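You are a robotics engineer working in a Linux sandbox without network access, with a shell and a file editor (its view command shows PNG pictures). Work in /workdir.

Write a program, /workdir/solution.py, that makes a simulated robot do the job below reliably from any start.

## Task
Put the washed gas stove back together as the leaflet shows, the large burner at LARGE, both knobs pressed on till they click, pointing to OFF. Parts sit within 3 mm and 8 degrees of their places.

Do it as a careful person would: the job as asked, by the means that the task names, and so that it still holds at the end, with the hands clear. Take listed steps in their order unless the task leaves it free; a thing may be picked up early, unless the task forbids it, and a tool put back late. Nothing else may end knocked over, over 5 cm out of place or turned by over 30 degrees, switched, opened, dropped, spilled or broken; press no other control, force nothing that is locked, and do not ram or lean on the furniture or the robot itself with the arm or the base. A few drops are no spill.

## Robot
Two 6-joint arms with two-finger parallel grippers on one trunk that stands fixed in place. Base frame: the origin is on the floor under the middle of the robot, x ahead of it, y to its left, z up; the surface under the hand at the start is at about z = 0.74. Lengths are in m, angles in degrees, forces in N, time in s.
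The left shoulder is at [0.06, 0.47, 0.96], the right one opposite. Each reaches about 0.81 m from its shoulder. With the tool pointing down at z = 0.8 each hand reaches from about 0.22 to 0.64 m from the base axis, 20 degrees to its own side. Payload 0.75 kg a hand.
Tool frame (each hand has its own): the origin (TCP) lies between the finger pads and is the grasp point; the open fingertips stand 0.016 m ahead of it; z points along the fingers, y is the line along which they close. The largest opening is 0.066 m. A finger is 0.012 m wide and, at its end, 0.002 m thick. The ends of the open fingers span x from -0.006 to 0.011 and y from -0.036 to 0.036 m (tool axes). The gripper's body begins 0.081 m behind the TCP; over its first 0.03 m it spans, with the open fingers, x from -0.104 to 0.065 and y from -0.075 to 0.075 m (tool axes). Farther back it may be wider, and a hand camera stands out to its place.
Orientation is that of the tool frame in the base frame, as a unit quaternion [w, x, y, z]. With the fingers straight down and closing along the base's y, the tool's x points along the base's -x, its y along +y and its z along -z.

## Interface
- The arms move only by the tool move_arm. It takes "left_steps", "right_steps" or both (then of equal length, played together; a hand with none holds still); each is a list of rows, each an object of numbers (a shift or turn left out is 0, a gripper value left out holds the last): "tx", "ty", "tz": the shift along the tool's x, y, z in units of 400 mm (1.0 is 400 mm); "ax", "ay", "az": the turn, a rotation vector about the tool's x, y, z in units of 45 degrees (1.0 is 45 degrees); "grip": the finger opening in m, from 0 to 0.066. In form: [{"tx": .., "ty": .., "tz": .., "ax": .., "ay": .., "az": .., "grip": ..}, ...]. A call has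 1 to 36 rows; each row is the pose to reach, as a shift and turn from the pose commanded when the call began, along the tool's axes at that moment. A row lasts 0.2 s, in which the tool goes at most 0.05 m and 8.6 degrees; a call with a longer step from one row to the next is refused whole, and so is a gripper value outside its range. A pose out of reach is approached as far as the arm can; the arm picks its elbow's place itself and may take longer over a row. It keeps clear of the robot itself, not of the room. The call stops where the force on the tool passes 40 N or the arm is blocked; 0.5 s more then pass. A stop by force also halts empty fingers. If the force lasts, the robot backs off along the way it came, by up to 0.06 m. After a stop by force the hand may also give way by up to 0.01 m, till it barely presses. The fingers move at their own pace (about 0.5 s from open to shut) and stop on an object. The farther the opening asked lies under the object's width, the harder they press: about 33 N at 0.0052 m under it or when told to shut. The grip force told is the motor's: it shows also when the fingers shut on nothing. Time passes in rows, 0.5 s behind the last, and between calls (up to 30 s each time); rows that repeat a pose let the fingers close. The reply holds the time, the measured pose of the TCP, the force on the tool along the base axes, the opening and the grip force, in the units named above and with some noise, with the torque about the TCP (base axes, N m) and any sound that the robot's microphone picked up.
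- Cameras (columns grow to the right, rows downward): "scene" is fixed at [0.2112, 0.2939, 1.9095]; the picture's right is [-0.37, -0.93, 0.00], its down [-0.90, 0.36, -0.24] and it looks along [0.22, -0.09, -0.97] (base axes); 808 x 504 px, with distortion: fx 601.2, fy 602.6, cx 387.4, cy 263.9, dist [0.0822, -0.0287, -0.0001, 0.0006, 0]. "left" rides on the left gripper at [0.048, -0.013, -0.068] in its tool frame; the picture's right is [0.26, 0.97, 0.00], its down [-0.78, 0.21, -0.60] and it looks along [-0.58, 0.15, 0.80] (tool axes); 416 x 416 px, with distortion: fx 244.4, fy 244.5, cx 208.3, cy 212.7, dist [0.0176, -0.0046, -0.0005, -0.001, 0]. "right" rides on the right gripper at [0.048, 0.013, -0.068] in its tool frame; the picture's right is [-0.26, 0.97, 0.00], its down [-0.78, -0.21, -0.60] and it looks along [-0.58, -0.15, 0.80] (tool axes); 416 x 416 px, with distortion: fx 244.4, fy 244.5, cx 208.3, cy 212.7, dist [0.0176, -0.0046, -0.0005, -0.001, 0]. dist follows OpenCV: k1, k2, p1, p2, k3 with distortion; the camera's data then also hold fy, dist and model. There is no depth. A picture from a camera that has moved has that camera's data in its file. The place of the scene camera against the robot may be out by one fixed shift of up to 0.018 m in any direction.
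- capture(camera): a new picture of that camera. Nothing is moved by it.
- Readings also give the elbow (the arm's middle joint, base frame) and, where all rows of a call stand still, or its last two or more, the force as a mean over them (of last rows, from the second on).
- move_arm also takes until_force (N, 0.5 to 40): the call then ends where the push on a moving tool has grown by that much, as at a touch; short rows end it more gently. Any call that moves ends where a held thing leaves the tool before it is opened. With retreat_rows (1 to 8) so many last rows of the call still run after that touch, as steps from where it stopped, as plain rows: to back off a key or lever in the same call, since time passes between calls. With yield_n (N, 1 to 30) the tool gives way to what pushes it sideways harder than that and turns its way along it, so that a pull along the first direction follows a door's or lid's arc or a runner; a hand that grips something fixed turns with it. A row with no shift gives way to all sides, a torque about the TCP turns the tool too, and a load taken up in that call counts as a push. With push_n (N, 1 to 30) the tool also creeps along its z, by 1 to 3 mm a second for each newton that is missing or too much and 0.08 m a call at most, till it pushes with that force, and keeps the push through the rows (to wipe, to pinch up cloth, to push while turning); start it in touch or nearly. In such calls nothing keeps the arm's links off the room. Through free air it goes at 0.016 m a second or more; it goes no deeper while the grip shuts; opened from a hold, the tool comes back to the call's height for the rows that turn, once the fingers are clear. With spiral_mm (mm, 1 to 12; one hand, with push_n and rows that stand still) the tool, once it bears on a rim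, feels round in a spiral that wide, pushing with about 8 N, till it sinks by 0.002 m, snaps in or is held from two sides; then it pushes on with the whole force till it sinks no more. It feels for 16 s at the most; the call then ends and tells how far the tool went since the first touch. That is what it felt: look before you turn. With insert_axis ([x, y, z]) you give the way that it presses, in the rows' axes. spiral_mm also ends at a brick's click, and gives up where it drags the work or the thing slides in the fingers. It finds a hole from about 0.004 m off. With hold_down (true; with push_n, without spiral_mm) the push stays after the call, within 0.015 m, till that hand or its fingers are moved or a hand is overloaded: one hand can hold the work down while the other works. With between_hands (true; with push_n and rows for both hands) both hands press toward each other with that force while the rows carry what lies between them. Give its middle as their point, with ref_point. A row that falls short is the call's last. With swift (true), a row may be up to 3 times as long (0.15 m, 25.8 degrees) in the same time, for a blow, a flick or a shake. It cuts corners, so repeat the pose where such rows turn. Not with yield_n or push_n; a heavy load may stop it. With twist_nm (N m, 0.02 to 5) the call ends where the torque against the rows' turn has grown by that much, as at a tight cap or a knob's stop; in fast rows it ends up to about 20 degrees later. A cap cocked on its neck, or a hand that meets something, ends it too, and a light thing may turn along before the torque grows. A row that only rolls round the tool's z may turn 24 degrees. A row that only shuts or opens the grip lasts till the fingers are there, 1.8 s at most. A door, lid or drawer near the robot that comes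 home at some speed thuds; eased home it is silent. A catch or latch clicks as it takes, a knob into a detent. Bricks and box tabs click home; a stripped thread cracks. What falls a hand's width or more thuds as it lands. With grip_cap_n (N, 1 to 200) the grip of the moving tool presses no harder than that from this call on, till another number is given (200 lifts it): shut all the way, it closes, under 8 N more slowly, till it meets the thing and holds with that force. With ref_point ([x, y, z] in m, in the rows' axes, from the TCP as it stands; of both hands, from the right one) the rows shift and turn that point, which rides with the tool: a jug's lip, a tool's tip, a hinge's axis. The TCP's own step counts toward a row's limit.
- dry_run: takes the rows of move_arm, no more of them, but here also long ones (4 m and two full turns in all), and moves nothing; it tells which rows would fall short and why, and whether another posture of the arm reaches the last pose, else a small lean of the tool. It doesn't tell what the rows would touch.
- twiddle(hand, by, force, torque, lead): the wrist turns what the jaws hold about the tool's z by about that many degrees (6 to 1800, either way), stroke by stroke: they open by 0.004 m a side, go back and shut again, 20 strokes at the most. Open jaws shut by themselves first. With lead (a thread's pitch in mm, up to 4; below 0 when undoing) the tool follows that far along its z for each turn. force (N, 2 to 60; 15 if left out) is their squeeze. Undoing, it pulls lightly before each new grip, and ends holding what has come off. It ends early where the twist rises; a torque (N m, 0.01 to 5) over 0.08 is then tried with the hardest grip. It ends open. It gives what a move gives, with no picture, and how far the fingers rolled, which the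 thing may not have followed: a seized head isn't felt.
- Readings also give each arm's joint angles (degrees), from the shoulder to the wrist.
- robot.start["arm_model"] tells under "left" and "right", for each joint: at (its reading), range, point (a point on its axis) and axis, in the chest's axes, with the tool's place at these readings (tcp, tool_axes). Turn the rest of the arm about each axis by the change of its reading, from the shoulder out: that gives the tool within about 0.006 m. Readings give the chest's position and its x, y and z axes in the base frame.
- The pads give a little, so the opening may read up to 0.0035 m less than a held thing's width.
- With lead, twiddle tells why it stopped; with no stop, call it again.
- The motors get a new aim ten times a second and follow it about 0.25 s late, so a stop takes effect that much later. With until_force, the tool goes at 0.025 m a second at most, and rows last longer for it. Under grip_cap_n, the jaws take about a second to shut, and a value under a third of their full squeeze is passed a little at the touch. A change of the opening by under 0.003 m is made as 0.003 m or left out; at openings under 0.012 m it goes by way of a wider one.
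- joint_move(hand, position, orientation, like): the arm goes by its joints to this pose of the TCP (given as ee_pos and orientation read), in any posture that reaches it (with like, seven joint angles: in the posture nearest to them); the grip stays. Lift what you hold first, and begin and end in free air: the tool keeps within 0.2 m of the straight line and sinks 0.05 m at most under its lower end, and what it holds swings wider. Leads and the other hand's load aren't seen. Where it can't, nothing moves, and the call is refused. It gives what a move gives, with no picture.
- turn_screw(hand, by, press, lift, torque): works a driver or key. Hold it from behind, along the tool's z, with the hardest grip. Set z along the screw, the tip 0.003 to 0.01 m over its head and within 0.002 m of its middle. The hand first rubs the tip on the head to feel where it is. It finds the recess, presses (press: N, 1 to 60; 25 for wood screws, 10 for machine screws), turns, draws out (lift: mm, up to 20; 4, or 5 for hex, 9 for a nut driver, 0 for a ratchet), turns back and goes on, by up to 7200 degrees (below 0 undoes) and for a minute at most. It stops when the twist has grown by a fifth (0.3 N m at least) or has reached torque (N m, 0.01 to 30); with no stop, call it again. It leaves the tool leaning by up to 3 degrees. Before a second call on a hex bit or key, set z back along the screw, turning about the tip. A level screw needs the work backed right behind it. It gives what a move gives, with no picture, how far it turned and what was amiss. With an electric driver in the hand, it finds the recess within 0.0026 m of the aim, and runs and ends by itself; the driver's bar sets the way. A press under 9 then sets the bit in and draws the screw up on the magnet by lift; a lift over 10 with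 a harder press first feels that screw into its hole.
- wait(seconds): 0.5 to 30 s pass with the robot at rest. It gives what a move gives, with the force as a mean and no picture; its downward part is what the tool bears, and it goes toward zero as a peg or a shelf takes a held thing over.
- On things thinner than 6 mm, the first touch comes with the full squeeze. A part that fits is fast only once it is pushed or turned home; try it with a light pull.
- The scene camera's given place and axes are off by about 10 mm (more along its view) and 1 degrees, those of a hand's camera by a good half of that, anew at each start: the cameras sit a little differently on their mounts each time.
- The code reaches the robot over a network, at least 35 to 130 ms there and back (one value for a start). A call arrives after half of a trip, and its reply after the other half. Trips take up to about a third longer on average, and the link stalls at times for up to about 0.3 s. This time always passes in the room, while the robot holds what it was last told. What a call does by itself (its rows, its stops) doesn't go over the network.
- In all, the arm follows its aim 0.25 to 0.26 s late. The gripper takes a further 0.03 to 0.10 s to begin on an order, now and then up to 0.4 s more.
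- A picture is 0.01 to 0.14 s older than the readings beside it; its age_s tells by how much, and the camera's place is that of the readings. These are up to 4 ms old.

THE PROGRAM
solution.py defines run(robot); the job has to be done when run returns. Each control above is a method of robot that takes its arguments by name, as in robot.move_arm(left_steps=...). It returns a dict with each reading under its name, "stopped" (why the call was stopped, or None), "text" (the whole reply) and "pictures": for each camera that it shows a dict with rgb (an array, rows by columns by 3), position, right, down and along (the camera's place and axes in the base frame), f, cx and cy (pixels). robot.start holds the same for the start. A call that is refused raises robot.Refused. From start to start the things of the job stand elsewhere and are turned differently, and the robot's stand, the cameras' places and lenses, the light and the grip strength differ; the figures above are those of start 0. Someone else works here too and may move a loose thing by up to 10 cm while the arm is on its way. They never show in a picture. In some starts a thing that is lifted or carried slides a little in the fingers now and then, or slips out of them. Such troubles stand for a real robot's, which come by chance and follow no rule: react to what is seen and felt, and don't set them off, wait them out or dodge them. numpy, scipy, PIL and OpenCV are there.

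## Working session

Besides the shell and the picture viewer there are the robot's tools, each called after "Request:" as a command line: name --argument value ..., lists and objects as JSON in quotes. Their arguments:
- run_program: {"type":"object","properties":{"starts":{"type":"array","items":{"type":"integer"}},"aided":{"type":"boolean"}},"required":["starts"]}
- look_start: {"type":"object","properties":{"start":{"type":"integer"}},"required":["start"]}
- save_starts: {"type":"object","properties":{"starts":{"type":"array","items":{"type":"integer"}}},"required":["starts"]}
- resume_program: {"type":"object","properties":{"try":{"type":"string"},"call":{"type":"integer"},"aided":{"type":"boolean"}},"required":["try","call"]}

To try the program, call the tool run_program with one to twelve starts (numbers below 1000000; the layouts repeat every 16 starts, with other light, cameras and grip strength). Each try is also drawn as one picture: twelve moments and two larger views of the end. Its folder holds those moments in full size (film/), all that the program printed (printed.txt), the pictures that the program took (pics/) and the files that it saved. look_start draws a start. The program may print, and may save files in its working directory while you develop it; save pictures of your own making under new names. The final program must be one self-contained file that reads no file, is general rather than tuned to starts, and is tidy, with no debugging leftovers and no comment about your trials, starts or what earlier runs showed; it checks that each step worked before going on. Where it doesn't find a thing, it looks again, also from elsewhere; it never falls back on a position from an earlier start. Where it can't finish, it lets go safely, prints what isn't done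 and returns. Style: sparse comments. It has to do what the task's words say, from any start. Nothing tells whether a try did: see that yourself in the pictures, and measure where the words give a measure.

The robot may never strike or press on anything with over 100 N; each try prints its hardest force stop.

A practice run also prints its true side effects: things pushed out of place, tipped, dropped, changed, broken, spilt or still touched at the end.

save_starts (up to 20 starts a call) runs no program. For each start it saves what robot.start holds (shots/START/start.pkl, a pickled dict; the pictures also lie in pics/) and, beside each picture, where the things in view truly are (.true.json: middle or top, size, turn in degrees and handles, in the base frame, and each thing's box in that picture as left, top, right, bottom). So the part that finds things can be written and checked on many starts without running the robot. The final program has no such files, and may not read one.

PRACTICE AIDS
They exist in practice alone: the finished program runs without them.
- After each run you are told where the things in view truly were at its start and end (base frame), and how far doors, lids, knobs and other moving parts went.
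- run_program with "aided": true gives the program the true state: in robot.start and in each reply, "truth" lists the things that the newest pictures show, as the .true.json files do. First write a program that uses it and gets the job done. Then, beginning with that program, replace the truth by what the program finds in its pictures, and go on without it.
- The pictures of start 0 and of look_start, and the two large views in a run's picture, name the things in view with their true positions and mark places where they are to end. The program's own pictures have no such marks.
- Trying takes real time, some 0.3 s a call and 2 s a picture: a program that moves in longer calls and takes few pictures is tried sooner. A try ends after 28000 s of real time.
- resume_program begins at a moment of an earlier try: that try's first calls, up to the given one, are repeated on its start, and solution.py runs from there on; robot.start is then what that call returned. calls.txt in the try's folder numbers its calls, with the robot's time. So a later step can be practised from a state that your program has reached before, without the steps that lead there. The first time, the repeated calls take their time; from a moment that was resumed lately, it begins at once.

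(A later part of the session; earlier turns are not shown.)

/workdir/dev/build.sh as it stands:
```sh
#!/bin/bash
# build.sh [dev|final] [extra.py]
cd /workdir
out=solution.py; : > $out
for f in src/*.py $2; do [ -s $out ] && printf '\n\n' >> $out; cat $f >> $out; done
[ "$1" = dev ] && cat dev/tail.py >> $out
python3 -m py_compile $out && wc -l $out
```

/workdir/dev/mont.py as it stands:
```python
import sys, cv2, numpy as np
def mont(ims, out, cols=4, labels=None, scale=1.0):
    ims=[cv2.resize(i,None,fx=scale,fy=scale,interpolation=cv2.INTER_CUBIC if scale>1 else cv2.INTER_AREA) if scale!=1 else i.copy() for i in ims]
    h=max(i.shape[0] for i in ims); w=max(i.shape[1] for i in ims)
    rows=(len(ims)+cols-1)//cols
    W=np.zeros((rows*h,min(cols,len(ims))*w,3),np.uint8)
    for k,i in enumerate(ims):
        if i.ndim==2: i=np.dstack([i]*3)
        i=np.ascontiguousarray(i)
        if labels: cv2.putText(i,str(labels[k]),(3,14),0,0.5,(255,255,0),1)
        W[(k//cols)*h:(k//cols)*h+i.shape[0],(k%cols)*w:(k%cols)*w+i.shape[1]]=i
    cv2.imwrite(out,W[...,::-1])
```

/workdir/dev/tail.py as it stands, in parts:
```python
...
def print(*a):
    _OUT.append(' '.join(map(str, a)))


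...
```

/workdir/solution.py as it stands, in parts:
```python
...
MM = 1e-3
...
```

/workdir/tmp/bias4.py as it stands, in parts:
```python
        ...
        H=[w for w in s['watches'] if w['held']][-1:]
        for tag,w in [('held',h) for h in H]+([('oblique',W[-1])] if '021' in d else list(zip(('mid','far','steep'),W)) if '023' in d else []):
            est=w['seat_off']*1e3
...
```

```bash
cd /workdir; sed -n 304p src/e_job.py; for r in 025_start194 025_start200 025_start201 025_start206 024_start192 024_start197 024_start205; do echo $r; awk '/PICK small burner cap/{f=1} f{print} /INSPECT True/{if(f)exit}' runs/$r/trace.txt | grep "watch\|CHECK" | tail -3 | sed -e 's/ F \[[^]]*\]//' | cut -c1-190; done; sed -i "s/if '021' in d else list/if '023' not in d else list/" tmp/bias4.py; python3 tmp/bias4.py runs/025_* runs/024_start192 runs/024_start197 runs/024_start205 | grep oblique | cut -c1-150
```

```text
            starts += [start + np.r_[step, np.zeros(len(start) - 3)] * MM for step in np.vstack([np.eye(3), -np.eye(3)]) * 3.5]
025_start194
347   watch [ 1.4 -1.4  2.8] lean 0.2  err [ 0.1  2.1 -0.1] [0.1 0.2 0. ] m 0.65/77 0.56/22 0.48/324 0.64/82 0.61/56 [-0.2 -0.1  0.9 -0.4 -0.3  0. ]
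351   watch [-0.1 -0.1  0.6] lean 0.4  err [-0.3  2.5 -0.6] [-0.   0.2  0.1] m 0.62/77 0.26/25 0.47/320 0.64/82 0.77/56 [-0.8 -0.   1.1 -0.4 -0.2  0. ]
356   CHECK [ 0.3 -0.2 -0. ] lean 0.4  err [ 0.2  1.  -0.9] [0.  0.1 0.1] m 0.59/54 0.73/154 0.32/303 0.58/42 0.77/27 
025_start200
281   watch [ 1.9  0.1 10.8] lean 0.5  err [0.7 1.3 2.4] [ 0.1 -0.  -0. ] m 0.74/73 0.65/26 0.50/395 0.79/84 0.67/87 [-0.8 -0.  -0.2  0.3  0.2  0. ]
283   watch [0.3 0.7 0.4] lean 0.1  err [0.5 1.7 2.3] [ 0.1 -0.1  0. ] m 0.58/81 0.71/31 0.50/410 0.69/80 0.85/47 [-0.8 -0.1 -0.3  0.3  0.1  0. ]
288   CHECK [ 0.1  0.9 -0. ] lean 0.1  err [1.1 0.2 0.8] [-0.   0.   0.2] m 0.50/53 0.68/153 0.30/249 0.56/41 0.76/26 
025_start201
334   watch [ 1.7 -0.5  0.8] lean 0.3  err [-0.4 -0.7  0. ] [-0.  -0.1  0.1] m 0.61/84 0.57/24 0.48/396 0.33/77 0.76/45 [-0.5  0.  -0.4 -0.8 -0.1  0. ]
336   watch [0.7 0.2 0.8] lean 0.5  err [-1.1 -0.8 -0.1] [ 0.  -0.2 -0.1] m 0.59/86 0.44/25 0.48/401 0.35/74 0.75/46 [-0.7  0.  -0.2 -0.9  0.1  0. ]
341   CHECK [ 0.2  0.  -0.1] lean 0.4  err [-0.  -0.6 -1.5] [ 0.   0.1 -0.3] m 0.51/56 0.69/250 0.27/310 0.34/40 0.36/26 
025_start206
329   watch [-1.8 -0.9  9.1] lean 1.2  err [ 0.9 -3.2 -0. ] [-0.2 -0.4 -0. ] m 0.56/81 0.61/40 0.49/401 0.37/122 0.71/83 [-0.2  0.1 -0.5 -1.3  0.6  0. ]
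331   watch [0.2 0.5 1.3] lean 0.1  err [ 0.7 -3.3  0.1] [-0.3 -0.4  0.1] m 0.54/79 0.61/31 0.47/394 0.43/87 0.72/54 [-0.3  0.1 -0.4 -1.4  0.7  0. ]
336   CHECK [-0.5 -0.3 -0.2] lean 0.1  err [ 0.8 -1.   0.3] [-0.  -0.1 -0. ] m 0.61/48 0.69/198 0.38/276 0.59/50 0.73/25 
024_start192
256   watch [-0.9  1.2  9.5] lean 0.4  err [-0.1  0.7  2. ] [ 0.3 -0.  -0.1] m 0.55/75 0.74/29 0.47/443 0.57/83 0.72/64 [-1.8 -0.1 -0.1  0.7 -0.2  0. ]
258   watch [ 0.3  0.2 -0.4] lean 0.8  err [-0.2  0.7  1.9] [ 0.2 -0.  -0. ] m 0.44/80 0.78/28 0.48/439 0.56/84 0.82/48 [-1.2 -0.1 -0.7  0.2 -1.2  0. ]
263   CHECK [-0.5  0.7 -0.1] lean 0.1  err [ 0.8 -0.  -0.6] [0.  0.1 0.2] m 0.50/53 0.69/177 0.23/295 0.44/50 0.70/26 
024_start197
402   watch [ 1.   0.2 10.9] lean 0.5  err [-0.3  0.8  2.4] [ 0.1 -0.1 -0. ] m 0.66/73 0.72/28 0.49/381 0.62/86 0.74/84 [-1.1 -0.   0.  -0.4  0.6  0. ]
407   watch [0.7 0.  0.3] lean 0.3  err [-0.2  0.4  2.4] [ 0.2  0.  -0.1] m 0.56/82 0.71/28 0.47/376 0.60/84 0.62/48 [-1.2 -0.   0.2 -0.4  0.9  0. ]
412   CHECK [ 0.6 -0.1 -0. ] lean 0.2  err [ 0.1 -0.4  0.7] [0.  0.1 0. ] m 0.56/54 0.79/154 0.29/306 0.50/42 0.72/27 
024_start205
411   watch [ 1.3 -0.3  4. ] lean 0.6  err [-0.2  0.6  0.9] [0.1 0.1 0.1] m 0.41/80 0.27/26 0.43/345 0.34/78 0.39/59 [-1.   0.   0.2  0.3  0.1  0. ]
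415   watch [ 2.6 -1.9  8.2] lean 1.0  err [-0.3  0.8  0.9] [0.1 0.2 0.1] m 0.48/80 0.47/29 0.44/321 0.39/75 0.47/90 [-1.3 -0.   0.2  0.1 -0.3  0. ]
420   CHECK [ 1.1 -0.3 -0.3] lean 0.3  err [ 0.1  0.1 -1.1] [-0.1  0.1  0. ] m 0.45/52 0.66/151 0.22/301 0.27/41 0.52/27 
drip pan           oblique n=14 bias along,across [+0.3 -0.1] sd [+0.5 +0.5] z -0.2 (0.1) true [+0.1 +0.3] [+0.7 +0.8] ang 40 d 242
large burner base  oblique n= 7 bias along,across [-0.1 +0.1] sd [+0.9 +0.4] z +0.1 (0.0) true [+0.3 -0.2] [+0.5 +0.4] ang 37 d 238
small burner base  oblique n= 7 bias along,across [+0.8 -0.3] sd [+0.8 +0.5] z +0.1 (0.1) true [-0.0 +0.4] [+0.6 +0.4] ang 45 d 240
large flame ring   oblique n= 7 bias along,across [+0.0 -0.2] sd [+1.2 +0.6] z +0.1 (0.0) true [+0.1 -0.1] [+0.9 +0.5] ang 40 d 220
small flame ring   oblique n= 7 bias along,across [+0.2 -0.3] sd [+1.0 +0.6] z -0.0 (0.1) true [-0.4 +0.4] [+0.6 +0.8] ang 49 d 225
large burner cap   oblique n= 7 bias along,across [+0.4 -0.3] sd [+0.8 +0.5] z -0.1 (0.0) true [+0.2 +0.0] [+1.0 +0.5] ang 41 d 216
small burner cap   oblique n= 7 bias along,across [+0.9 -0.1] sd [+0.3 +0.7] z -0.1 (0.1) true [-0.8 +0.3] [+0.5 +0.9] ang 50 d 222
pan support        oblique n=14 bias along,across [+0.4 -0.0] sd [+0.5 +0.6] z +0.1 (0.1) true [-0.4 +0.0] [+0.8 +0.7] ang 42 d 245
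knob               oblique n=14 bias along,across [+0.3 -0.1] sd [+0.2 +0.2] z -0.1 (0.0) true [-0.2 -0.0] [+0.2 +0.2] ang 32 d 213
```

```bash
cd /workdir; python3 - <<'E'
p='src/e_job.py'; s=open(p).read()
s=s.replace("""            starts += [start + np.r_[step, np.zeros(len(start) - 3)] * MM for step in np.vstack([np.eye(3), -np.eye(3)]) * 3.5]
""","""            starts += [start + step * MM * axis for axis in np.eye(len(start))[:3] for step in (3.5, -3.5)]
""")
open(p,'w').write(s)
E
dev/build.sh final; python3 - <<'E'
import ast,re
src=open('/workdir/solution.py').read(); t=ast.parse(src)
defs=[n.name for n in ast.walk(t) if isinstance(n,(ast.FunctionDef,ast.ClassDef))]+[x.id for n in t.body if isinstance(n,ast.Assign) for tg in n.targets for x in ast.walk(tg) if isinstance(x,ast.Name)]
print([d for d in defs if len(re.findall(r'\b'+d+r'\b',src))<2])
attrs={n.attr for n in ast.walk(t) if isinstance(n,ast.Attribute) and isinstance(n.ctx,ast.Store)}
print([a for a in attrs if not any(isinstance(n,ast.Attribute) and n.attr==a and isinstance(n.ctx,ast.Load) for n in ast.walk(t))])
E
```

```text
1540 solution.py
[]
[]
```

Request:
run_program --starts '[4800,4801,4802,4803,4804,4805]'

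```text
start 4800: the program ran to its end; ended at 1029 s after 424 calls; force stops 0; side effects: none; picture: runs/026_start4800/film.png
truly, at the start (base frame, m): table-top gas stove middle [0.597, 0.169, 0.782], turned -91.0 degrees; drip pan middle [0.454, 0.502, 0.752], turned -171.0 degrees; large burner base middle [0.338, -0.151, 0.761], turned 139.0 degrees; large flame ring middle [0.418, 0.113, 0.752], turned -135.0 degrees; large burner cap middle [0.361, 0.377, 0.754], turned -91.0 degrees; pan support middle [0.678, 0.507, 0.776], turned 49.0 degrees; drip pan middle [0.452, -0.129, 0.752], turned -91.0 degrees; small burner base middle [0.387, 0.282, 0.761], turned -146.0 degrees; small flame ring middle [0.305, 0.069, 0.752], turned -24.0 degrees; small burner cap middle [0.32, 0.169, 0.754], turned -177.0 degrees; pan support middle [0.646, -0.194, 0.776], turned -59.0 degrees; stove knob middle [0.315, 0.313, 0.758], turned -15.0 degrees; stove knob middle [0.372, -0.004, 0.758], turned -165.0 degrees; blue work board middle [0.622, 0.168, 0.743], turned -91.0 degrees
truly, at the end (base frame, m): table-top gas stove middle [0.597, 0.169, 0.782], turned -91.0 degrees; drip pan middle [0.62, 0.269, 0.807], turned -112.0 degrees; large burner base middle [0.621, 0.268, 0.819], turned -141.0 degrees; large flame ring middle [0.622, 0.268, 0.834], turned -155.0 degrees; large burner cap middle [0.622, 0.267, 0.842], turned 40.0 degrees; pan support middle [0.622, 0.268, 0.831], turned 0.0 degrees; drip pan middle [0.618, 0.068, 0.807], turned -80.0 degrees; small burner base middle [0.618, 0.069, 0.819], turned 122.0 degrees; small flame ring middle [0.617, 0.069, 0.834], turned 76.0 degrees; small burner cap middle [0.618, 0.068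, 0.842], turned -67.0 degrees; pan support middle [0.617, 0.068, 0.831], turned 0.0 degrees; stove knob middle [0.505, 0.27, 0.817], turned -91.0 degrees; stove knob middle [0.502, 0.07, 0.817], turned -91.0 degrees; tomato carton middle [0.39, 0.711, 0.759], turned -4.0 degrees
truly, parts that move: brown carton right bottom flap turns from 90 (shut) to 0 (open) degrees: -0 at the start, -0 to -0 on the way, -0 at the end
Trying again: the large burner cap is not where it was

start 4801: the program ran to its end; ended at 1208 s after 560 calls; force stops 0; side effects: none; picture: runs/026_start4801/film.png
truly, at the start (base frame, m): table-top gas stove middle [0.582, 0.193, 0.782], turned -90.0 degrees; drip pan middle [0.451, 0.52, 0.752], turned -7.0 degrees; large burner base middle [0.404, 0.028, 0.761], turned -90.0 degrees; large flame ring middle [0.304, 0.239, 0.752], turned -59.0 degrees; large burner cap middle [0.343, 0.398, 0.754], turned -90.0 degrees; pan support middle [0.66, 0.535, 0.776], turned 113.0 degrees; drip pan middle [0.384, -0.136, 0.752], turned 31.0 degrees; small burner base middle [0.408, 0.151, 0.761], turned 48.0 degrees; small flame ring middle [0.395, 0.289, 0.752], turned 154.0 degrees; small burner cap middle [0.302, 0.085, 0.754], turned -179.0 degrees; pan support middle [0.649, -0.14, 0.776], turned -19.0 degrees; stove knob middle [0.309, 0.325, 0.758], turned 164.0 degrees; stove knob middle [0.311, 0.156, 0.758], turned 42.0 degrees; blue work board middle [0.607, 0.193, 0.743], turned -90.0 degrees
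truly, at the end (base frame, m): table-top gas stove middle [0.582, 0.193, 0.782], turned -90.0 degrees; drip pan middle [0.605, 0.293, 0.807], turned 34.0 degrees; large burner base middle [0.605, 0.293, 0.819], turned -99.0 degrees; large flame ring middle [0.605, 0.292, 0.834], turned 51.0 degrees; large burner cap middle [0.604, 0.293, 0.842], turned -2.0 degrees; pan support middle [0.605, 0.293, 0.831], turned 90.0 degrees; drip pan middle [0.604, 0.093, 0.807], turned 62.0 degrees; small burner base middle [0.604, 0.093, 0.819], turned -3.0 degrees; small flame ring middle [0.603, 0.093, 0.834], turned 75.0 degrees; small burner cap middle [0.603, 0.093, 0.842], turned -90.0 degrees; pan support middle [0.604, 0.092, 0.831], turned 0.0 degrees; stove knob middle [0.489, 0.293, 0.817], turned -90.0 degrees; stove knob middle [0.488, 0.093, 0.817], turned -91.0 degrees; tomato carton middle [0.34, 0.761, 0.759], turned -4.0 degrees
truly, parts that move: brown carton right bottom flap turns from 90 (shut) to 0 (open) degrees: -0 at the start, -0 to -0 on the way, -0 at the end
Trying again: the left arm was stopped: stopped in row 10 (left hand): the held thing left the tool; the commanded pose is now the measured one
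Trying again: the left arm was stopped: stopped in row 8 (left hand): the held thing left the tool; the commanded pose is now the measured one

start 4802: the program ran to its end; ended at 1001 s after 446 calls; force stops 0; side effects: none; picture: runs/026_start4802/film.png
truly, at the start (base frame, m): table-top gas stove middle [0.59, 0.153, 0.782], turned -90.0 degrees; drip pan middle [0.45, 0.453, 0.752], turned -90.0 degrees; large burner base middle [0.413, -0.012, 0.761], turned -90.0 degrees; large flame ring middle [0.386, 0.226, 0.752], turned -136.0 degrees; large burner cap middle [0.316, 0.456, 0.754], turned 81.0 degrees; pan support middle [0.665, 0.536, 0.776], turned -174.0 degrees; drip pan middle [0.407, -0.217, 0.752], turned -136.0 degrees; small burner base middle [0.487, 0.554, 0.761], turned -1.0 degrees; small flame ring middle [0.408, 0.133, 0.752], turned 122.0 degrees; small burner cap middle [0.335, -0.087, 0.754], turned -95.0 degrees; pan support middle [0.644, -0.246, 0.776], turned -105.0 degrees; stove knob middle [0.302, 0.191, 0.758], turned 104.0 degrees; stove knob middle [0.315, 0.051, 0.758], turned -4.0 degrees; blue work board middle [0.615, 0.153, 0.743], turned -90.0 degrees
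truly, at the end (base frame, m): table-top gas stove middle [0.59, 0.153, 0.782], turned -90.0 degrees; drip pan middle [0.612, 0.253, 0.807], turned -18.0 degrees; large burner base middle [0.612, 0.252, 0.819], turned -80.0 degrees; large flame ring middle [0.612, 0.252, 0.834], turned 154.0 degrees; large burner cap middle [0.613, 0.252, 0.842], turned -59.0 degrees; pan support middle [0.614, 0.252, 0.831], turned 90.0 degrees; drip pan middle [0.613, 0.053, 0.807], turned -157.0 degrees; small burner base middle [0.612, 0.053, 0.819], turned -141.0 degrees; small flame ring middle [0.611, 0.054, 0.834], turned 63.0 degrees; small burner cap middle [0.611, 0.054, 0.842], turned -104.0 degrees; pan support middle [0.612, 0.053, 0.831], turned -90.0 degrees; stove knob middle [0.497, 0.253, 0.817], turned -91.0 degrees; stove knob middle [0.497, 0.053, 0.817], turned -91.0 degrees; tomato carton middle [0.39, 0.711, 0.759], turned -4.0 degrees
Trying again: the left arm was stopped: stopped in row 7 (left hand): the held thing left the tool; the commanded pose is now the measured one

start 4803: the program ran to its end; ended at 1017 s after 461 calls; force stops 0; side effects: none; picture: runs/026_start4803/film.png
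truly, at the start (base frame, m): table-top gas stove middle [0.668, 0.147, 0.782], turned -89.0 degrees; drip pan middle [0.524, 0.445, 0.752], turned -89.0 degrees; large burner base middle [0.409, -0.158, 0.761], turned 97.0 degrees; large flame ring middle [0.396, 0.22, 0.752], turned -166.0 degrees; large burner cap middle [0.409, 0.387, 0.754], turned -134.0 degrees; pan support middle [0.697, 0.535, 0.776], turned -105.0 degrees; drip pan middle [0.53, -0.243, 0.752], turned -173.0 degrees; small burner base middle [0.388, 0.047, 0.761], turned -149.0 degrees; small flame ring middle [0.4, 0.134, 0.752], turned 18.0 degrees; small burner cap middle [0.462, -0.048, 0.754], turned -99.0 degrees; pan support middle [0.734, -0.224, 0.776], turned -39.0 degrees; stove knob middle [0.389, 0.301, 0.758], turned -96.0 degrees; stove knob middle [0.478, 0.082, 0.758], turned -102.0 degrees; blue work board middle [0.693, 0.147, 0.743], turned -89.0 degrees
truly, at the end (base frame, m): table-top gas stove middle [0.668, 0.147, 0.782], turned -89.0 degrees; drip pan middle [0.689, 0.248, 0.807], turned -37.0 degrees; large burner base middle [0.688, 0.247, 0.819], turned 107.0 degrees; large flame ring middle [0.689, 0.247, 0.834], turned 116.0 degrees; large burner cap middle [0.689, 0.247, 0.842], turned -43.0 degrees; pan support middle [0.689, 0.247, 0.831], turned -179.0 degrees; drip pan middle [0.692, 0.048, 0.807], turned 173.0 degrees; small burner base middle [0.691, 0.047, 0.819], turned 176.0 degrees; small flame ring middle [0.692, 0.047, 0.834], turned -56.0 degrees; small burner cap middle [0.691, 0.047, 0.842], turned -73.0 degrees; pan support middle [0.691, 0.048, 0.831], turned 1.0 degrees; stove knob middle [0.573, 0.246, 0.817], turned -90.0 degrees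; stove knob middle [0.576, 0.046, 0.817], turned -89.0 degrees; tomato carton middle [0.44, 0.711, 0.759], turned -4.0 degrees

start 4804: the program ran to its end; ended at 1028 s after 429 calls; force stops 0; side effects: none; picture: runs/026_start4804/film.png
truly, at the start (base frame, m): table-top gas stove middle [0.601, 0.018, 0.782], turned -89.0 degrees; drip pan middle [0.395, 0.371, 0.752], turned 29.0 degrees; large burner base middle [0.322, -0.026, 0.761], turned 112.0 degrees; large flame ring middle [0.327, 0.06, 0.752], turned -16.0 degrees; large burner cap middle [0.32, 0.212, 0.754], turned 12.0 degrees; pan support middle [0.655, 0.371, 0.776], turned 48.0 degrees; drip pan middle [0.382, -0.321, 0.752], turned -114.0 degrees; small burner base middle [0.425, 0.017, 0.761], turned -89.0 degrees; small flame ring middle [0.436, -0.084, 0.752], turned -59.0 degrees; small burner cap middle [0.621, -0.25, 0.754], turned 95.0 degrees; pan support middle [0.687, -0.371, 0.776], turned -98.0 degrees; stove knob middle [0.421, 0.154, 0.758], turned 32.0 degrees; stove knob middle [0.357, -0.1, 0.758], turned -69.0 degrees; blue work board middle [0.626, 0.018, 0.743], turned -89.0 degrees
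truly, at the end (base frame, m): table-top gas stove middle [0.601, 0.018, 0.782], turned -89.0 degrees; drip pan middle [0.623, 0.118, 0.807], turned 126.0 degrees; large burner base middle [0.622, 0.118, 0.819], turned -177.0 degrees; large flame ring middle [0.621, 0.118, 0.834], turned 75.0 degrees; large burner cap middle [0.622, 0.118, 0.842], turned 122.0 degrees; pan support middle [0.622, 0.118, 0.831], turned 1.0 degrees; drip pan middle [0.624, -0.083, 0.807], turned -4.0 degrees; small burner base middle [0.625, -0.083, 0.819], turned -87.0 degrees; small flame ring middle [0.624, -0.084, 0.834], turned -24.0 degrees; small burner cap middle [0.624, -0.084, 0.842], turned 96.0 degrees; pan support middle [0.625, -0.083, 0.831], turned -90.0 degrees; stove knob middle [0.507, 0.117, 0.817], turned -90.0 degrees; stove knob middle [0.509, -0.083, 0.817], turned -89.0 degrees; brown carton right bottom flap middle [0.375, 0.852, 0.745], turned to -0.0 degrees (shut 90.0, open 0.0); brown carton back bottom flap middle [0.371, 0.888, 0.752], turned to 0.0 degrees (shut 90.0, open 0.0); tomato carton middle [0.39, 0.561, 0.759], turned -4.0 degrees
truly, parts that move: brown carton right bottom flap turns from 90 (shut) to 0 (open) degrees: -0 at the start, -0 to -0 on the way, -0 at the end; brown carton back bottom flap turns from 90 (shut) to 0 (open) degrees: 0 at the start, 0 to 0 on the way, 0 at the end
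Trying again: the left arm was stopped: stopped in row 4 (left hand): the held thing left the tool; the commanded pose is now the measured one

start 4805: the program ran to its end; ended at 948 s after 426 calls; force stops 0; side effects: none; picture: runs/026_start4805/film.png
truly, at the start (base frame, m): table-top gas stove middle [0.559, 0.126, 0.782], turned -91.0 degrees; drip pan middle [0.424, 0.429, 0.752], turned -91.0 degrees; large burner base middle [0.503, -0.185, 0.761], turned -119.0 degrees; large flame ring middle [0.388, 0.225, 0.752], turned -110.0 degrees; large burner cap middle [0.323, 0.336, 0.754], turned -91.0 degrees; pan support middle [0.618, 0.517, 0.776], turned -34.0 degrees; drip pan middle [0.336, -0.223, 0.752], turned 161.0 degrees; small burner base middle [0.304, 0.415, 0.761], turned 8.0 degrees; small flame ring middle [0.306, 0.111, 0.752], turned 115.0 degrees; small burner cap middle [0.379, 0.07, 0.754], turned -160.0 degrees; pan support middle [0.646, -0.235, 0.776], turned 59.0 degrees; stove knob middle [0.298, 0.224, 0.758], turned -5.0 degrees; stove knob middle [0.308, -0.013, 0.758], turned 63.0 degrees; blue work board middle [0.583, 0.126, 0.743], turned -91.0 degrees
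truly, at the end (base frame, m): table-top gas stove middle [0.559, 0.126, 0.782], turned -91.0 degrees; drip pan middle [0.583, 0.226, 0.807], turned -42.0 degrees; large burner base middle [0.583, 0.226, 0.819], turned -40.0 degrees; large flame ring middle [0.583, 0.226, 0.834], turned -141.0 degrees; large burner cap middle [0.583, 0.226, 0.842], turned 28.0 degrees; pan support middle [0.582, 0.227, 0.831], turned -92.0 degrees; drip pan middle [0.58, 0.026, 0.807], turned -90.0 degrees; small burner base middle [0.58, 0.026, 0.819], turned -124.0 degrees; small flame ring middle [0.579, 0.026, 0.834], turned -166.0 degrees; small burner cap middle [0.579, 0.027, 0.842], turned 149.0 degrees; pan support middle [0.579, 0.026, 0.831], turned 89.0 degrees; stove knob middle [0.467, 0.228, 0.817], turned -93.0 degrees; stove knob middle [0.464, 0.028, 0.817], turned -91.0 degrees; tomato carton middle [0.34, 0.661, 0.759], turned -4.0 degrees; brown carton right bottom flap middle [0.325, 0.952, 0.745], turned to -0.0 degrees (shut 90.0, open 0.0); brown carton back bottom flap middle [0.321, 0.988, 0.752], turned to 0.0 degrees (shut 90.0, open 0.0)
truly, parts that move: brown carton right bottom flap turns from 90 (shut) to 0 (open) degrees: -0 at the start, -0 to -0 on the way, -0 at the end; brown carton back bottom flap turns from 90 (shut) to 0 (open) degrees: 0 at the start, 0 to 0 on the way, 0 at the end
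```

Request:
run_program --starts '[4806,4807,4808,4809,4810,4811]'

```text
start 4806: the program ran to its end; ended at 922 s after 264 calls; force stops 0; side effects: stove head large on the floor; picture: runs/027_start4806/film.png
truly, at the start (base frame, m): table-top gas stove middle [0.595, 0.147, 0.782], turned -91.0 degrees; drip pan middle [0.439, 0.536, 0.752], turned 129.0 degrees; large burner base middle [0.358, -0.055, 0.761], turned 177.0 degrees; large flame ring middle [0.418, 0.206, 0.752], turned -91.0 degrees; large burner cap middle [0.344, 0.344, 0.754], turned 76.0 degrees; pan support middle [0.683, 0.512, 0.776], turned 38.0 degrees; drip pan middle [0.379, -0.217, 0.752], turned 43.0 degrees; small burner base middle [0.421, 0.316, 0.761], turned -91.0 degrees; small flame ring middle [0.323, 0.018, 0.752], turned -105.0 degrees; small burner cap middle [0.348, 0.12, 0.754], turned 179.0 degrees; pan support middle [0.647, -0.156, 0.776], turned 169.0 degrees; stove knob middle [0.341, 0.242, 0.758], turned 130.0 degrees; stove knob middle [0.426, 0.023, 0.758], turned 88.0 degrees; blue work board middle [0.619, 0.147, 0.743], turned -91.0 degrees
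truly, at the end (base frame, m): table-top gas stove middle [0.595, 0.147, 0.782], turned -91.0 degrees; drip pan middle [0.619, 0.247, 0.807], turned 17.0 degrees; large burner base middle [0.169, -0.057, 0.069], turned -142.0 degrees; large flame ring middle [0.418, 0.206, 0.752], turned -91.0 degrees; large burner cap middle [0.344, 0.344, 0.754], turned 76.0 degrees; pan support middle [0.683, 0.512, 0.776], turned 38.0 degrees; drip pan middle [0.614, 0.046, 0.807], turned -42.0 degrees; small burner base middle [0.421, 0.316, 0.761], turned -91.0 degrees; small flame ring middle [0.323, 0.018, 0.752], turned -105.0 degrees; small burner cap middle [0.348, 0.12, 0.754], turned 179.0 degrees; pan support middle [0.647, -0.156, 0.776], turned 169.0 degrees; stove knob middle [0.341, 0.242, 0.758], turned 130.0 degrees; stove knob middle [0.426, 0.023, 0.758], turned 88.0 degrees; tomato carton middle [0.39, 0.711, 0.759], turned -4.0 degrees
truly, parts that move: brown carton right bottom flap turns from 90 (shut) to 0 (open) degrees: -0 at the start, -0 to -0 on the way, -0 at the end; brown carton back bottom flap turns from 90 (shut) to 0 (open) degrees: 0 at the start, 0 to 0 on the way, 0 at the end
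Trying again: the right arm was stopped: stopped in row 5 (right hand): the held thing left the tool; the commanded pose is now the measured one
Trying again: the left arm was stopped: stopped in row 7 (left hand): the held thing left the tool; the commanded pose is now the measured one
Trying again: the large burner base was not found
Trying again: the large burner base was not found
Giving up: the large burner base was not found. Not fitted: large burner base at LARGE, small burner base at SMALL, large flame ring at LARGE, small flame ring at SMALL, large burner cap at LARGE, small burner cap at SMALL, pan support at LARGE, pan support at SMALL, knob at LARGE, knob at SMALL.

start 4807: the program ran to its end; ended at 898 s after 417 calls; force stops 0; side effects: none; picture: runs/027_start4807/film.png
truly, at the start (base frame, m): table-top gas stove middle [0.56, 0.158, 0.782], turned -91.0 degrees; drip pan middle [0.417, 0.522, 0.752], turned 179.0 degrees; large burner base middle [0.284, 0.003, 0.761], turned -4.0 degrees; large flame ring middle [0.32, 0.29, 0.752], turned -96.0 degrees; large burner cap middle [0.296, 0.404, 0.754], turned -124.0 degrees; pan support middle [0.668, 0.503, 0.776], turned 122.0 degrees; drip pan middle [0.343, -0.192, 0.752], turned 79.0 degrees; small burner base middle [0.38, 0.391, 0.761], turned 178.0 degrees; small flame ring middle [0.368, 0.111, 0.752], turned 28.0 degrees; small burner cap middle [0.27, -0.064, 0.754], turned -96.0 degrees; pan support middle [0.557, -0.211, 0.776], turned -41.0 degrees; stove knob middle [0.3, 0.211, 0.758], turned 132.0 degrees; stove knob middle [0.271, 0.116, 0.758], turned -153.0 degrees; blue work board middle [0.585, 0.158, 0.743], turned -91.0 degrees
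truly, at the end (base frame, m): table-top gas stove middle [0.56, 0.158, 0.782], turned -91.0 degrees; drip pan middle [0.584, 0.258, 0.807], turned -132.0 degrees; large burner base middle [0.584, 0.257, 0.819], turned 86.0 degrees; large flame ring middle [0.584, 0.258, 0.834], turned 33.0 degrees; large burner cap middle [0.584, 0.259, 0.842], turned -6.0 degrees; pan support middle [0.584, 0.259, 0.831], turned 89.0 degrees; drip pan middle [0.581, 0.059, 0.807], turned 81.0 degrees; small burner base middle [0.581, 0.059, 0.819], turned -123.0 degrees; small flame ring middle [0.58, 0.059, 0.834], turned -33.0 degrees; small burner cap middle [0.581, 0.059, 0.842], turned -17.0 degrees; pan support middle [0.581, 0.058, 0.831], turned -91.0 degrees; stove knob middle [0.468, 0.26, 0.817], turned -92.0 degrees; stove knob middle [0.465, 0.06, 0.817], turned -92.0 degrees; tomato carton middle [0.34, 0.711, 0.759], turned -4.0 degrees; brown carton right bottom flap middle [0.325, 1.002, 0.745], turned to -0.0 degrees (shut 90.0, open 0.0)
truly, parts that move: brown carton right bottom flap turns from 90 (shut) to 0 (open) degrees: -0 at the start, -0 to -0 on the way, -0 at the end

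start 4808: the program ran to its end; ended at 874 s after 372 calls; force stops 0; side effects: none; picture: runs/027_start4808/film.png
truly, at the start (base frame, m): table-top gas stove middle [0.565, 0.134, 0.782], turned -90.0 degrees; drip pan middle [0.389, 0.474, 0.752], turned -126.0 degrees; large burner base middle [0.39, 0.227, 0.761], turned 99.0 degrees; large flame ring middle [0.309, 0.211, 0.752], turned -91.0 degrees; large burner cap middle [0.326, 0.339, 0.754], turned -90.0 degrees; pan support middle [0.597, 0.493, 0.776], turned 139.0 degrees; drip pan middle [0.388, -0.213, 0.752], turned 126.0 degrees; small burner base middle [0.394, -0.001, 0.761], turned -30.0 degrees; small flame ring middle [0.386, 0.1, 0.752], turned 93.0 degrees; small burner cap middle [0.287, 0.118, 0.754], turned 134.0 degrees; pan support middle [0.619, -0.233, 0.776], turned 117.0 degrees; stove knob middle [0.297, 0.272, 0.758], turned -88.0 degrees; stove knob middle [0.312, -0.027, 0.758], turned -126.0 degrees; blue work board middle [0.59, 0.134, 0.743], turned -90.0 degrees
truly, at the end (base frame, m): table-top gas stove middle [0.565, 0.134, 0.782], turned -90.0 degrees; drip pan middle [0.588, 0.235, 0.807], turned -108.0 degrees; large burner base middle [0.588, 0.234, 0.819], turned 68.0 degrees; large flame ring middle [0.588, 0.234, 0.834], turned -171.0 degrees; large burner cap middle [0.588, 0.234, 0.842], turned 30.0 degrees; pan support middle [0.587, 0.235, 0.831], turned 90.0 degrees; drip pan middle [0.587, 0.034, 0.807], turned -135.0 degrees; small burner base middle [0.587, 0.035, 0.819], turned -60.0 degrees; small flame ring middle [0.586, 0.035, 0.834], turned 42.0 degrees; small burner cap middle [0.586, 0.035, 0.842], turned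 -126.0 degrees; pan support middle [0.586, 0.033, 0.831], turned 180.0 degrees; stove knob middle [0.472, 0.234, 0.817], turned -90.0 degrees; stove knob middle [0.472, 0.034, 0.817], turned -91.0 degrees; tomato carton middle [0.34, 0.711, 0.759], turned -4.0 degrees
Trying again: the drip pan is not where it was

start 4809: the program ran to its end; ended at 984 s after 402 calls; force stops 0; side effects: none; picture: runs/027_start4809/film.png
truly, at the start (base frame, m): table-top gas stove middle [0.567, 0.026, 0.782], turned -90.0 degrees; drip pan middle [0.365, 0.372, 0.752], turned -86.0 degrees; large burner base middle [0.394, -0.048, 0.761], turned -37.0 degrees; large flame ring middle [0.298, -0.012, 0.752], turned 1.0 degrees; large burner cap middle [0.289, 0.251, 0.754], turned 69.0 degrees; pan support middle [0.62, 0.394, 0.776], turned -81.0 degrees; drip pan middle [0.409, -0.3, 0.752], turned -13.0 degrees; small burner base middle [0.389, 0.19, 0.761], turned -90.0 degrees; small flame ring middle [0.284, 0.061, 0.752], turned -7.0 degrees; small burner cap middle [0.289, -0.257, 0.754], turned -24.0 degrees; pan support middle [0.647, -0.3, 0.776], turned 119.0 degrees; stove knob middle [0.345, 0.052, 0.758], turned 11.0 degrees; stove knob middle [0.322, -0.123, 0.758], turned 170.0 degrees; blue work board middle [0.592, 0.026, 0.743], turned -90.0 degrees
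truly, at the end (base frame, m): table-top gas stove middle [0.567, 0.026, 0.782], turned -90.0 degrees; drip pan middle [0.589, 0.127, 0.807], turned 25.0 degrees; large burner base middle [0.59, 0.126, 0.819], turned -48.0 degrees; large flame ring middle [0.589, 0.126, 0.834], turned 70.0 degrees; large burner cap middle [0.589, 0.126, 0.842], turned -171.0 degrees; pan support middle [0.589, 0.126, 0.831], turned -89.0 degrees; drip pan middle [0.59, -0.074, 0.807], turned -102.0 degrees; small burner base middle [0.59, -0.074, 0.819], turned 140.0 degrees; small flame ring middle [0.589, -0.074, 0.834], turned -118.0 degrees; small burner cap middle [0.589, -0.074, 0.842], turned -125.0 degrees; pan support middle [0.59, -0.074, 0.831], turned -180.0 degrees; stove knob middle [0.473, 0.126, 0.817], turned -90.0 degrees; stove knob middle [0.474, -0.074, 0.817], turned -89.0 degrees; tomato carton middle [0.34, 0.611, 0.759], turned -4.0 degrees
truly, parts that move: brown carton right wall turns from 90 (shut) to 0 (open) degrees: 2 at the start, 2 to 2 on the way, 2 at the end; brown carton back bottom flap turns from 90 (shut) to 0 (open) degrees: 0 at the start, 0 to 0 on the way, 0 at the end

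start 4810: the program ran to its end; ended at 985 s after 438 calls; force stops 0; side effects: none; picture: runs/027_start4810/film.png
truly, at the start (base frame, m): table-top gas stove middle [0.653, 0.177, 0.782], turned -90.0 degrees; drip pan middle [0.437, 0.514, 0.752], turned 99.0 degrees; large burner base middle [0.476, 0.012, 0.761], turned -90.0 degrees; large flame ring middle [0.476, 0.232, 0.752], turned -90.0 degrees; large burner cap middle [0.379, 0.37, 0.754], turned -162.0 degrees; pan support middle [0.736, 0.557, 0.776], turned 136.0 degrees; drip pan middle [0.483, -0.141, 0.752], turned -76.0 degrees; small burner base middle [0.577, 0.5, 0.761], turned -12.0 degrees; small flame ring middle [0.394, 0.136, 0.752], turned 106.0 degrees; small burner cap middle [0.383, -0.014, 0.754], turned -122.0 degrees; pan support middle [0.72, -0.162, 0.776], turned 34.0 degrees; stove knob middle [0.375, 0.297, 0.758], turned 93.0 degrees; stove knob middle [0.376, 0.073, 0.758], turned 149.0 degrees; blue work board middle [0.678, 0.177, 0.743], turned -90.0 degrees
truly, at the end (base frame, m): table-top gas stove middle [0.653, 0.177, 0.782], turned -90.0 degrees; drip pan middle [0.675, 0.277, 0.807], turned 169.0 degrees; large burner base middle [0.676, 0.277, 0.819], turned -80.0 degrees; large flame ring middle [0.677, 0.276, 0.834], turned -130.0 degrees; large burner cap middle [0.677, 0.277, 0.842], turned -61.0 degrees; pan support middle [0.676, 0.277, 0.831], turned 91.0 degrees; drip pan middle [0.676, 0.077, 0.807], turned -46.0 degrees; small burner base middle [0.675, 0.077, 0.819], turned 28.0 degrees; small flame ring middle [0.675, 0.077, 0.834], turned -166.0 degrees; small burner cap middle [0.674, 0.078, 0.842], turned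 -151.0 degrees; pan support middle [0.675, 0.077, 0.831], turned 180.0 degrees; stove knob middle [0.56, 0.277, 0.817], turned -90.0 degrees; stove knob middle [0.56, 0.077, 0.817], turned -90.0 degrees; tomato carton middle [0.44, 0.761, 0.759], turned -4.0 degrees

start 4811: the program ran to its end; ended at 934 s after 422 calls; force stops 0; side effects: none; picture: runs/027_start4811/film.png
truly, at the start (base frame, m): table-top gas stove middle [0.547, 0.205, 0.782], turned -90.0 degrees; drip pan middle [0.405, 0.505, 0.752], turned -90.0 degrees; large burner base middle [0.37, 0.039, 0.761], turned -90.0 degrees; large flame ring middle [0.375, 0.222, 0.752], turned -86.0 degrees; large burner cap middle [0.377, 0.339, 0.754], turned -94.0 degrees; pan support middle [0.608, 0.599, 0.776], turned 89.0 degrees; drip pan middle [0.375, -0.149, 0.752], turned -100.0 degrees; small burner base middle [0.292, 0.492, 0.761], turned 4.0 degrees; small flame ring middle [0.284, 0.218, 0.752], turned -108.0 degrees; small burner cap middle [0.38, -0.035, 0.754], turned 116.0 degrees; pan support middle [0.656, -0.157, 0.776], turned -55.0 degrees; stove knob middle [0.277, 0.409, 0.758], turned -85.0 degrees; stove knob middle [0.304, 0.125, 0.758], turned -147.0 degrees; blue work board middle [0.572, 0.206, 0.743], turned -90.0 degrees
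truly, at the end (base frame, m): table-top gas stove middle [0.547, 0.205, 0.782], turned -90.0 degrees; drip pan middle [0.569, 0.306, 0.807], turned -60.0 degrees; large burner base middle [0.568, 0.305, 0.819], turned -58.0 degrees; large flame ring middle [0.568, 0.305, 0.834], turned -118.0 degrees; large burner cap middle [0.567, 0.305, 0.842], turned -145.0 degrees; pan support middle [0.569, 0.306, 0.831], turned 1.0 degrees; drip pan middle [0.569, 0.105, 0.807], turned -31.0 degrees; small burner base middle [0.569, 0.106, 0.819], turned 81.0 degrees; small flame ring middle [0.569, 0.105, 0.834], turned 14.0 degrees; small burner cap middle [0.569, 0.106, 0.842], turned 87.0 degrees; pan support middle [0.568, 0.105, 0.831], turned 0.0 degrees; stove knob middle [0.453, 0.305, 0.817], turned -90.0 degrees; stove knob middle [0.454, 0.105, 0.817], turned -90.0 degrees; tomato carton middle [0.34, 0.761, 0.759], turned -4.0 degrees
Trying again: the left arm was stopped: stopped in row 24 (left hand): the held thing left the tool; the commanded pose is now the measured one
```

View /workdir/runs/026_start4803/film.png

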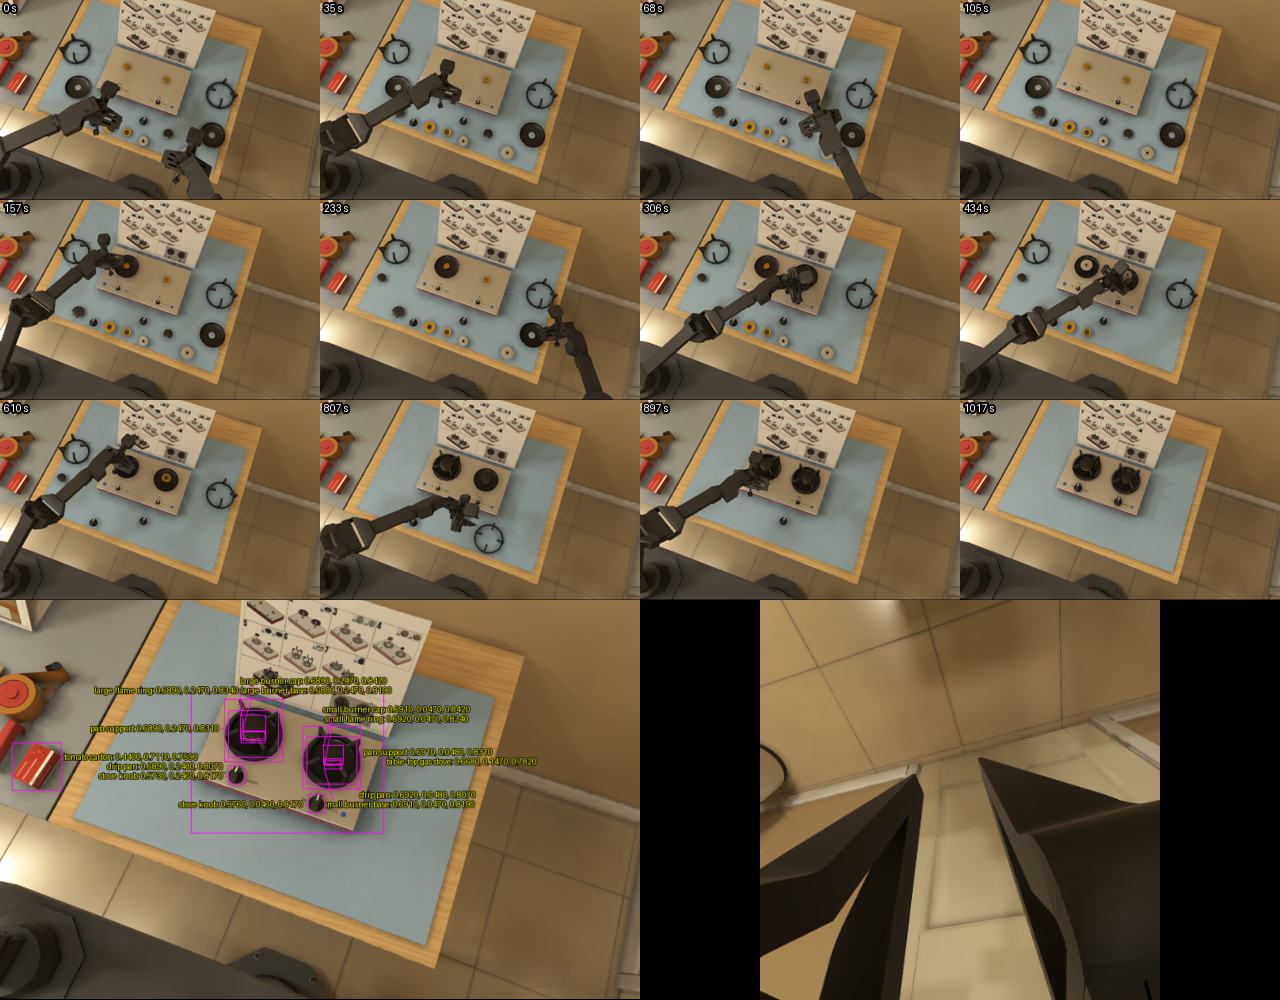

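```bash
cd /workdir; ls runs/026_start4803; tail -3 runs/026_start4803/calls.txt | cut -c1-250; for d in runs/026_* runs/027_*; do echo $d $(grep -ci "click\|snap" $d/calls.txt) $(grep -ci "thud" $d/calls.txt); done
```

```text
calls.txt
film
film.png
pics
printed.txt
solution.py
459 1005.3 s capture
460 1015.2 s move_arm
461 1017.0 s move_arm
runs/026_start4800 0 0
runs/026_start4801 0 0
runs/026_start4802 0 0
runs/026_start4803 0 0
runs/026_start4804 0 0
runs/026_start4805 0 0
runs/027_start4806 0 0
runs/027_start4807 0 0
runs/027_start4808 0 0
runs/027_start4809 0 0
runs/027_start4810 0 0
runs/027_start4811 0 0
```

View /workdir/runs/027_start4806/film.png

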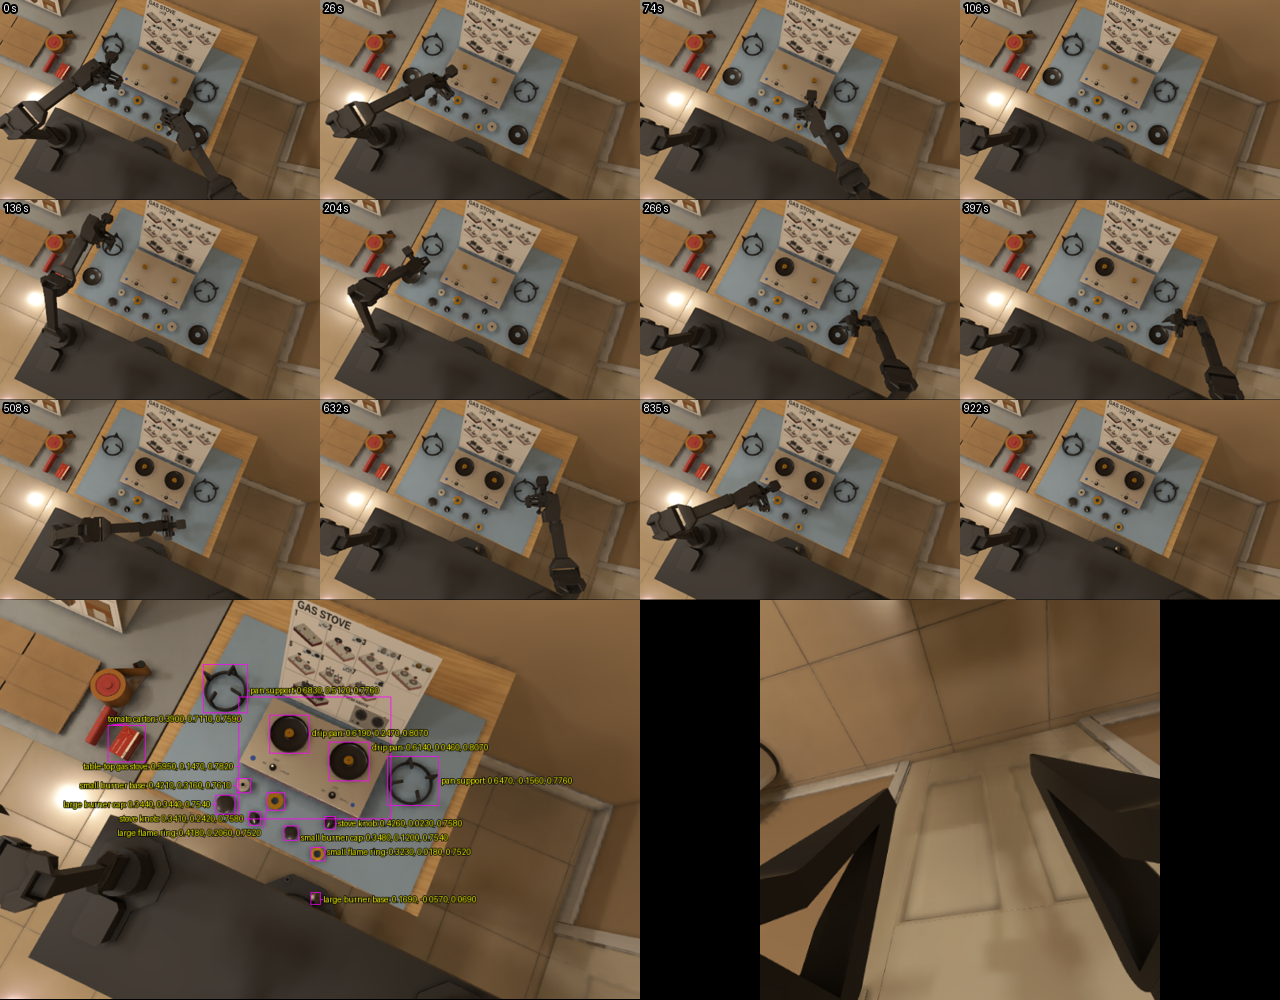

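```bash
cd /workdir; sed -n '125,175p' runs/027_start4806/calls.txt | cut -c1-60 | paste - - - | column -t | head -20; grep -n -i "stop\|left the" runs/027_start4806/calls.txt | head; ls runs/027_start4806/pics | tr '\n' ' ' | cut -c1-2500
```

```text
000_left.json 000_left.png 000_right.json 000_right.png 000_scene.json 000_scene.png 008_scene.json 008_scene.png 011_left.json 011_left.png 012_left.json 012_left.png 015_left.json 015_left.png 018_left.json 018_left.png 020_left.json 020_left.png 023_left.json 023_left.png 025_left.json 025_left.png 031_right.json 031_right.png 032_right.json 032_right.png 035_right.json 035_right.png 038_right.json 038_right.png 040_right.json 040_right.png 043_right.json 043_right.png 045_right.json 045_right.png 049_scene.json 049_scene.png 050_scene.json 050_scene.png 053_left.json 053_left.png 056_left.json 056_left.png 059_left.json 059_left.png 062_left.json 062_left.png 068_right.json 068_right.png 073_left.json 073_left.png 077_left.json 077_left.png 081_left.json 081_left.png 085_left.json 085_left.png 087_left.json 087_left.png 090_left.json 090_left.png 093_left.json 093_left.png 097_left.json 097_left.png 103_left.json 103_left.png 108_right.json 108_right.png 111_right.json 111_right.png 114_right.json 114_right.png 123_scene.json 123_scene.png 125_right.json 125_right.png 129_left.json 129_left.png 131_left.json 131_left.png 134_left.json 134_left.png 136_left.json 136_left.png 141_right.json 141_right.png 144_right.json 144_right.png 146_right.json 146_right.png 150_right.json 150_right.png 153_right.json 153_right.png 156_right.json 156_right.png 160_right.json 160_right.png 162_right.json 162_right.png 165_right.json 165_right.png 170_right.json 170_right.png 174_right.json 174_right.png 179_right.json 179_right.png 183_right.json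 183_right.png 187_right.json 187_right.png 192_right.json 192_right.png 198_left.json 198_left.png 200_left.json 200_left.png 204_left.json 204_left.png 208_left.json 208_left.png 215_scene.json 215_scene.png 218_right.json 218_right.png 223_left.json 223_left.png 225_left.json 225_left.png 227_left.json 227_left.png 230_left.json 230_left.png 234_right.json 234_right.png 236_right.json 236_right.png 239_right.json 239_right.png 241_right.json 241_right.png 247_scene.json 247_scene.png 250_right.json 250_right.png 255_left.json 255_left.png 257_left.json 257_left.png 259_left.json 259_left.png 261_left.json 261_left.png 266_right.json 266_right.png 268_right.json 268_right.png 270_right.json 270_right.png 272_right.json 272_right.png 279_scene.json 279_scene.png 282_right.json 282_right.png 287_left.json 287_left.png 289_left.json 289_left.png 291_left.json 291_left.png 293_left.json 293_left.png 298_right.json 298_right.png 3bash: column: command not found
```

```bash
cd /workdir; awk '$2>490 && $2<545' runs/027_start4806/calls.txt | cut -c1-200; cat runs/027_start4806/pics/208_left.json | head -c 600; python3 - <<'E'
import sys; sys.path.insert(0,'dev')
from mont import mont
import cv2
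d='runs/027_start4806/pics/'
mont([cv2.imread(d+n+'.png')[::-1,::-1,::-1] for n in ('200_left','204_left','208_left')],'tmp/a.png',3,['200','204','208'],0.9)
E
```

```text
163 491.5 s move_arm
164 495.5 s move_arm
165 495.6 s capture
166 498.9 s move_arm
167 499.0 s capture
168 501.5 s move_arm
169 502.9 s move_arm
170 504.4 s move_arm
171 504.4 s capture
172 506.2 s move_arm
173 508.4 s move_arm
174 508.5 s capture
175 510.7 s move_arm
176 512.1 s move_arm
177 514.8 s move_arm
178 515.6 s joint_move
179 523.5 s move_arm
180 526.7 s move_arm
181 526.8 s capture
182 538.9 s move_arm
183 539.9 s move_arm
184 540.0 s capture
{"position": [0.3098, 0.0021, 0.8442], "right": [0.7936, 0.6084, 0.005], "down": [0.3009, -0.3995, 0.8659], "along": [0.5288, -0.6857, -0.5001], "f": 244.4, "cx": 208.3, "cy": 212.7, "fy": 244.5, "dist": [0.0176, -0.0046, -0.0005, -0.001, 0], "model": "radial", "age_s": 0.079}
```

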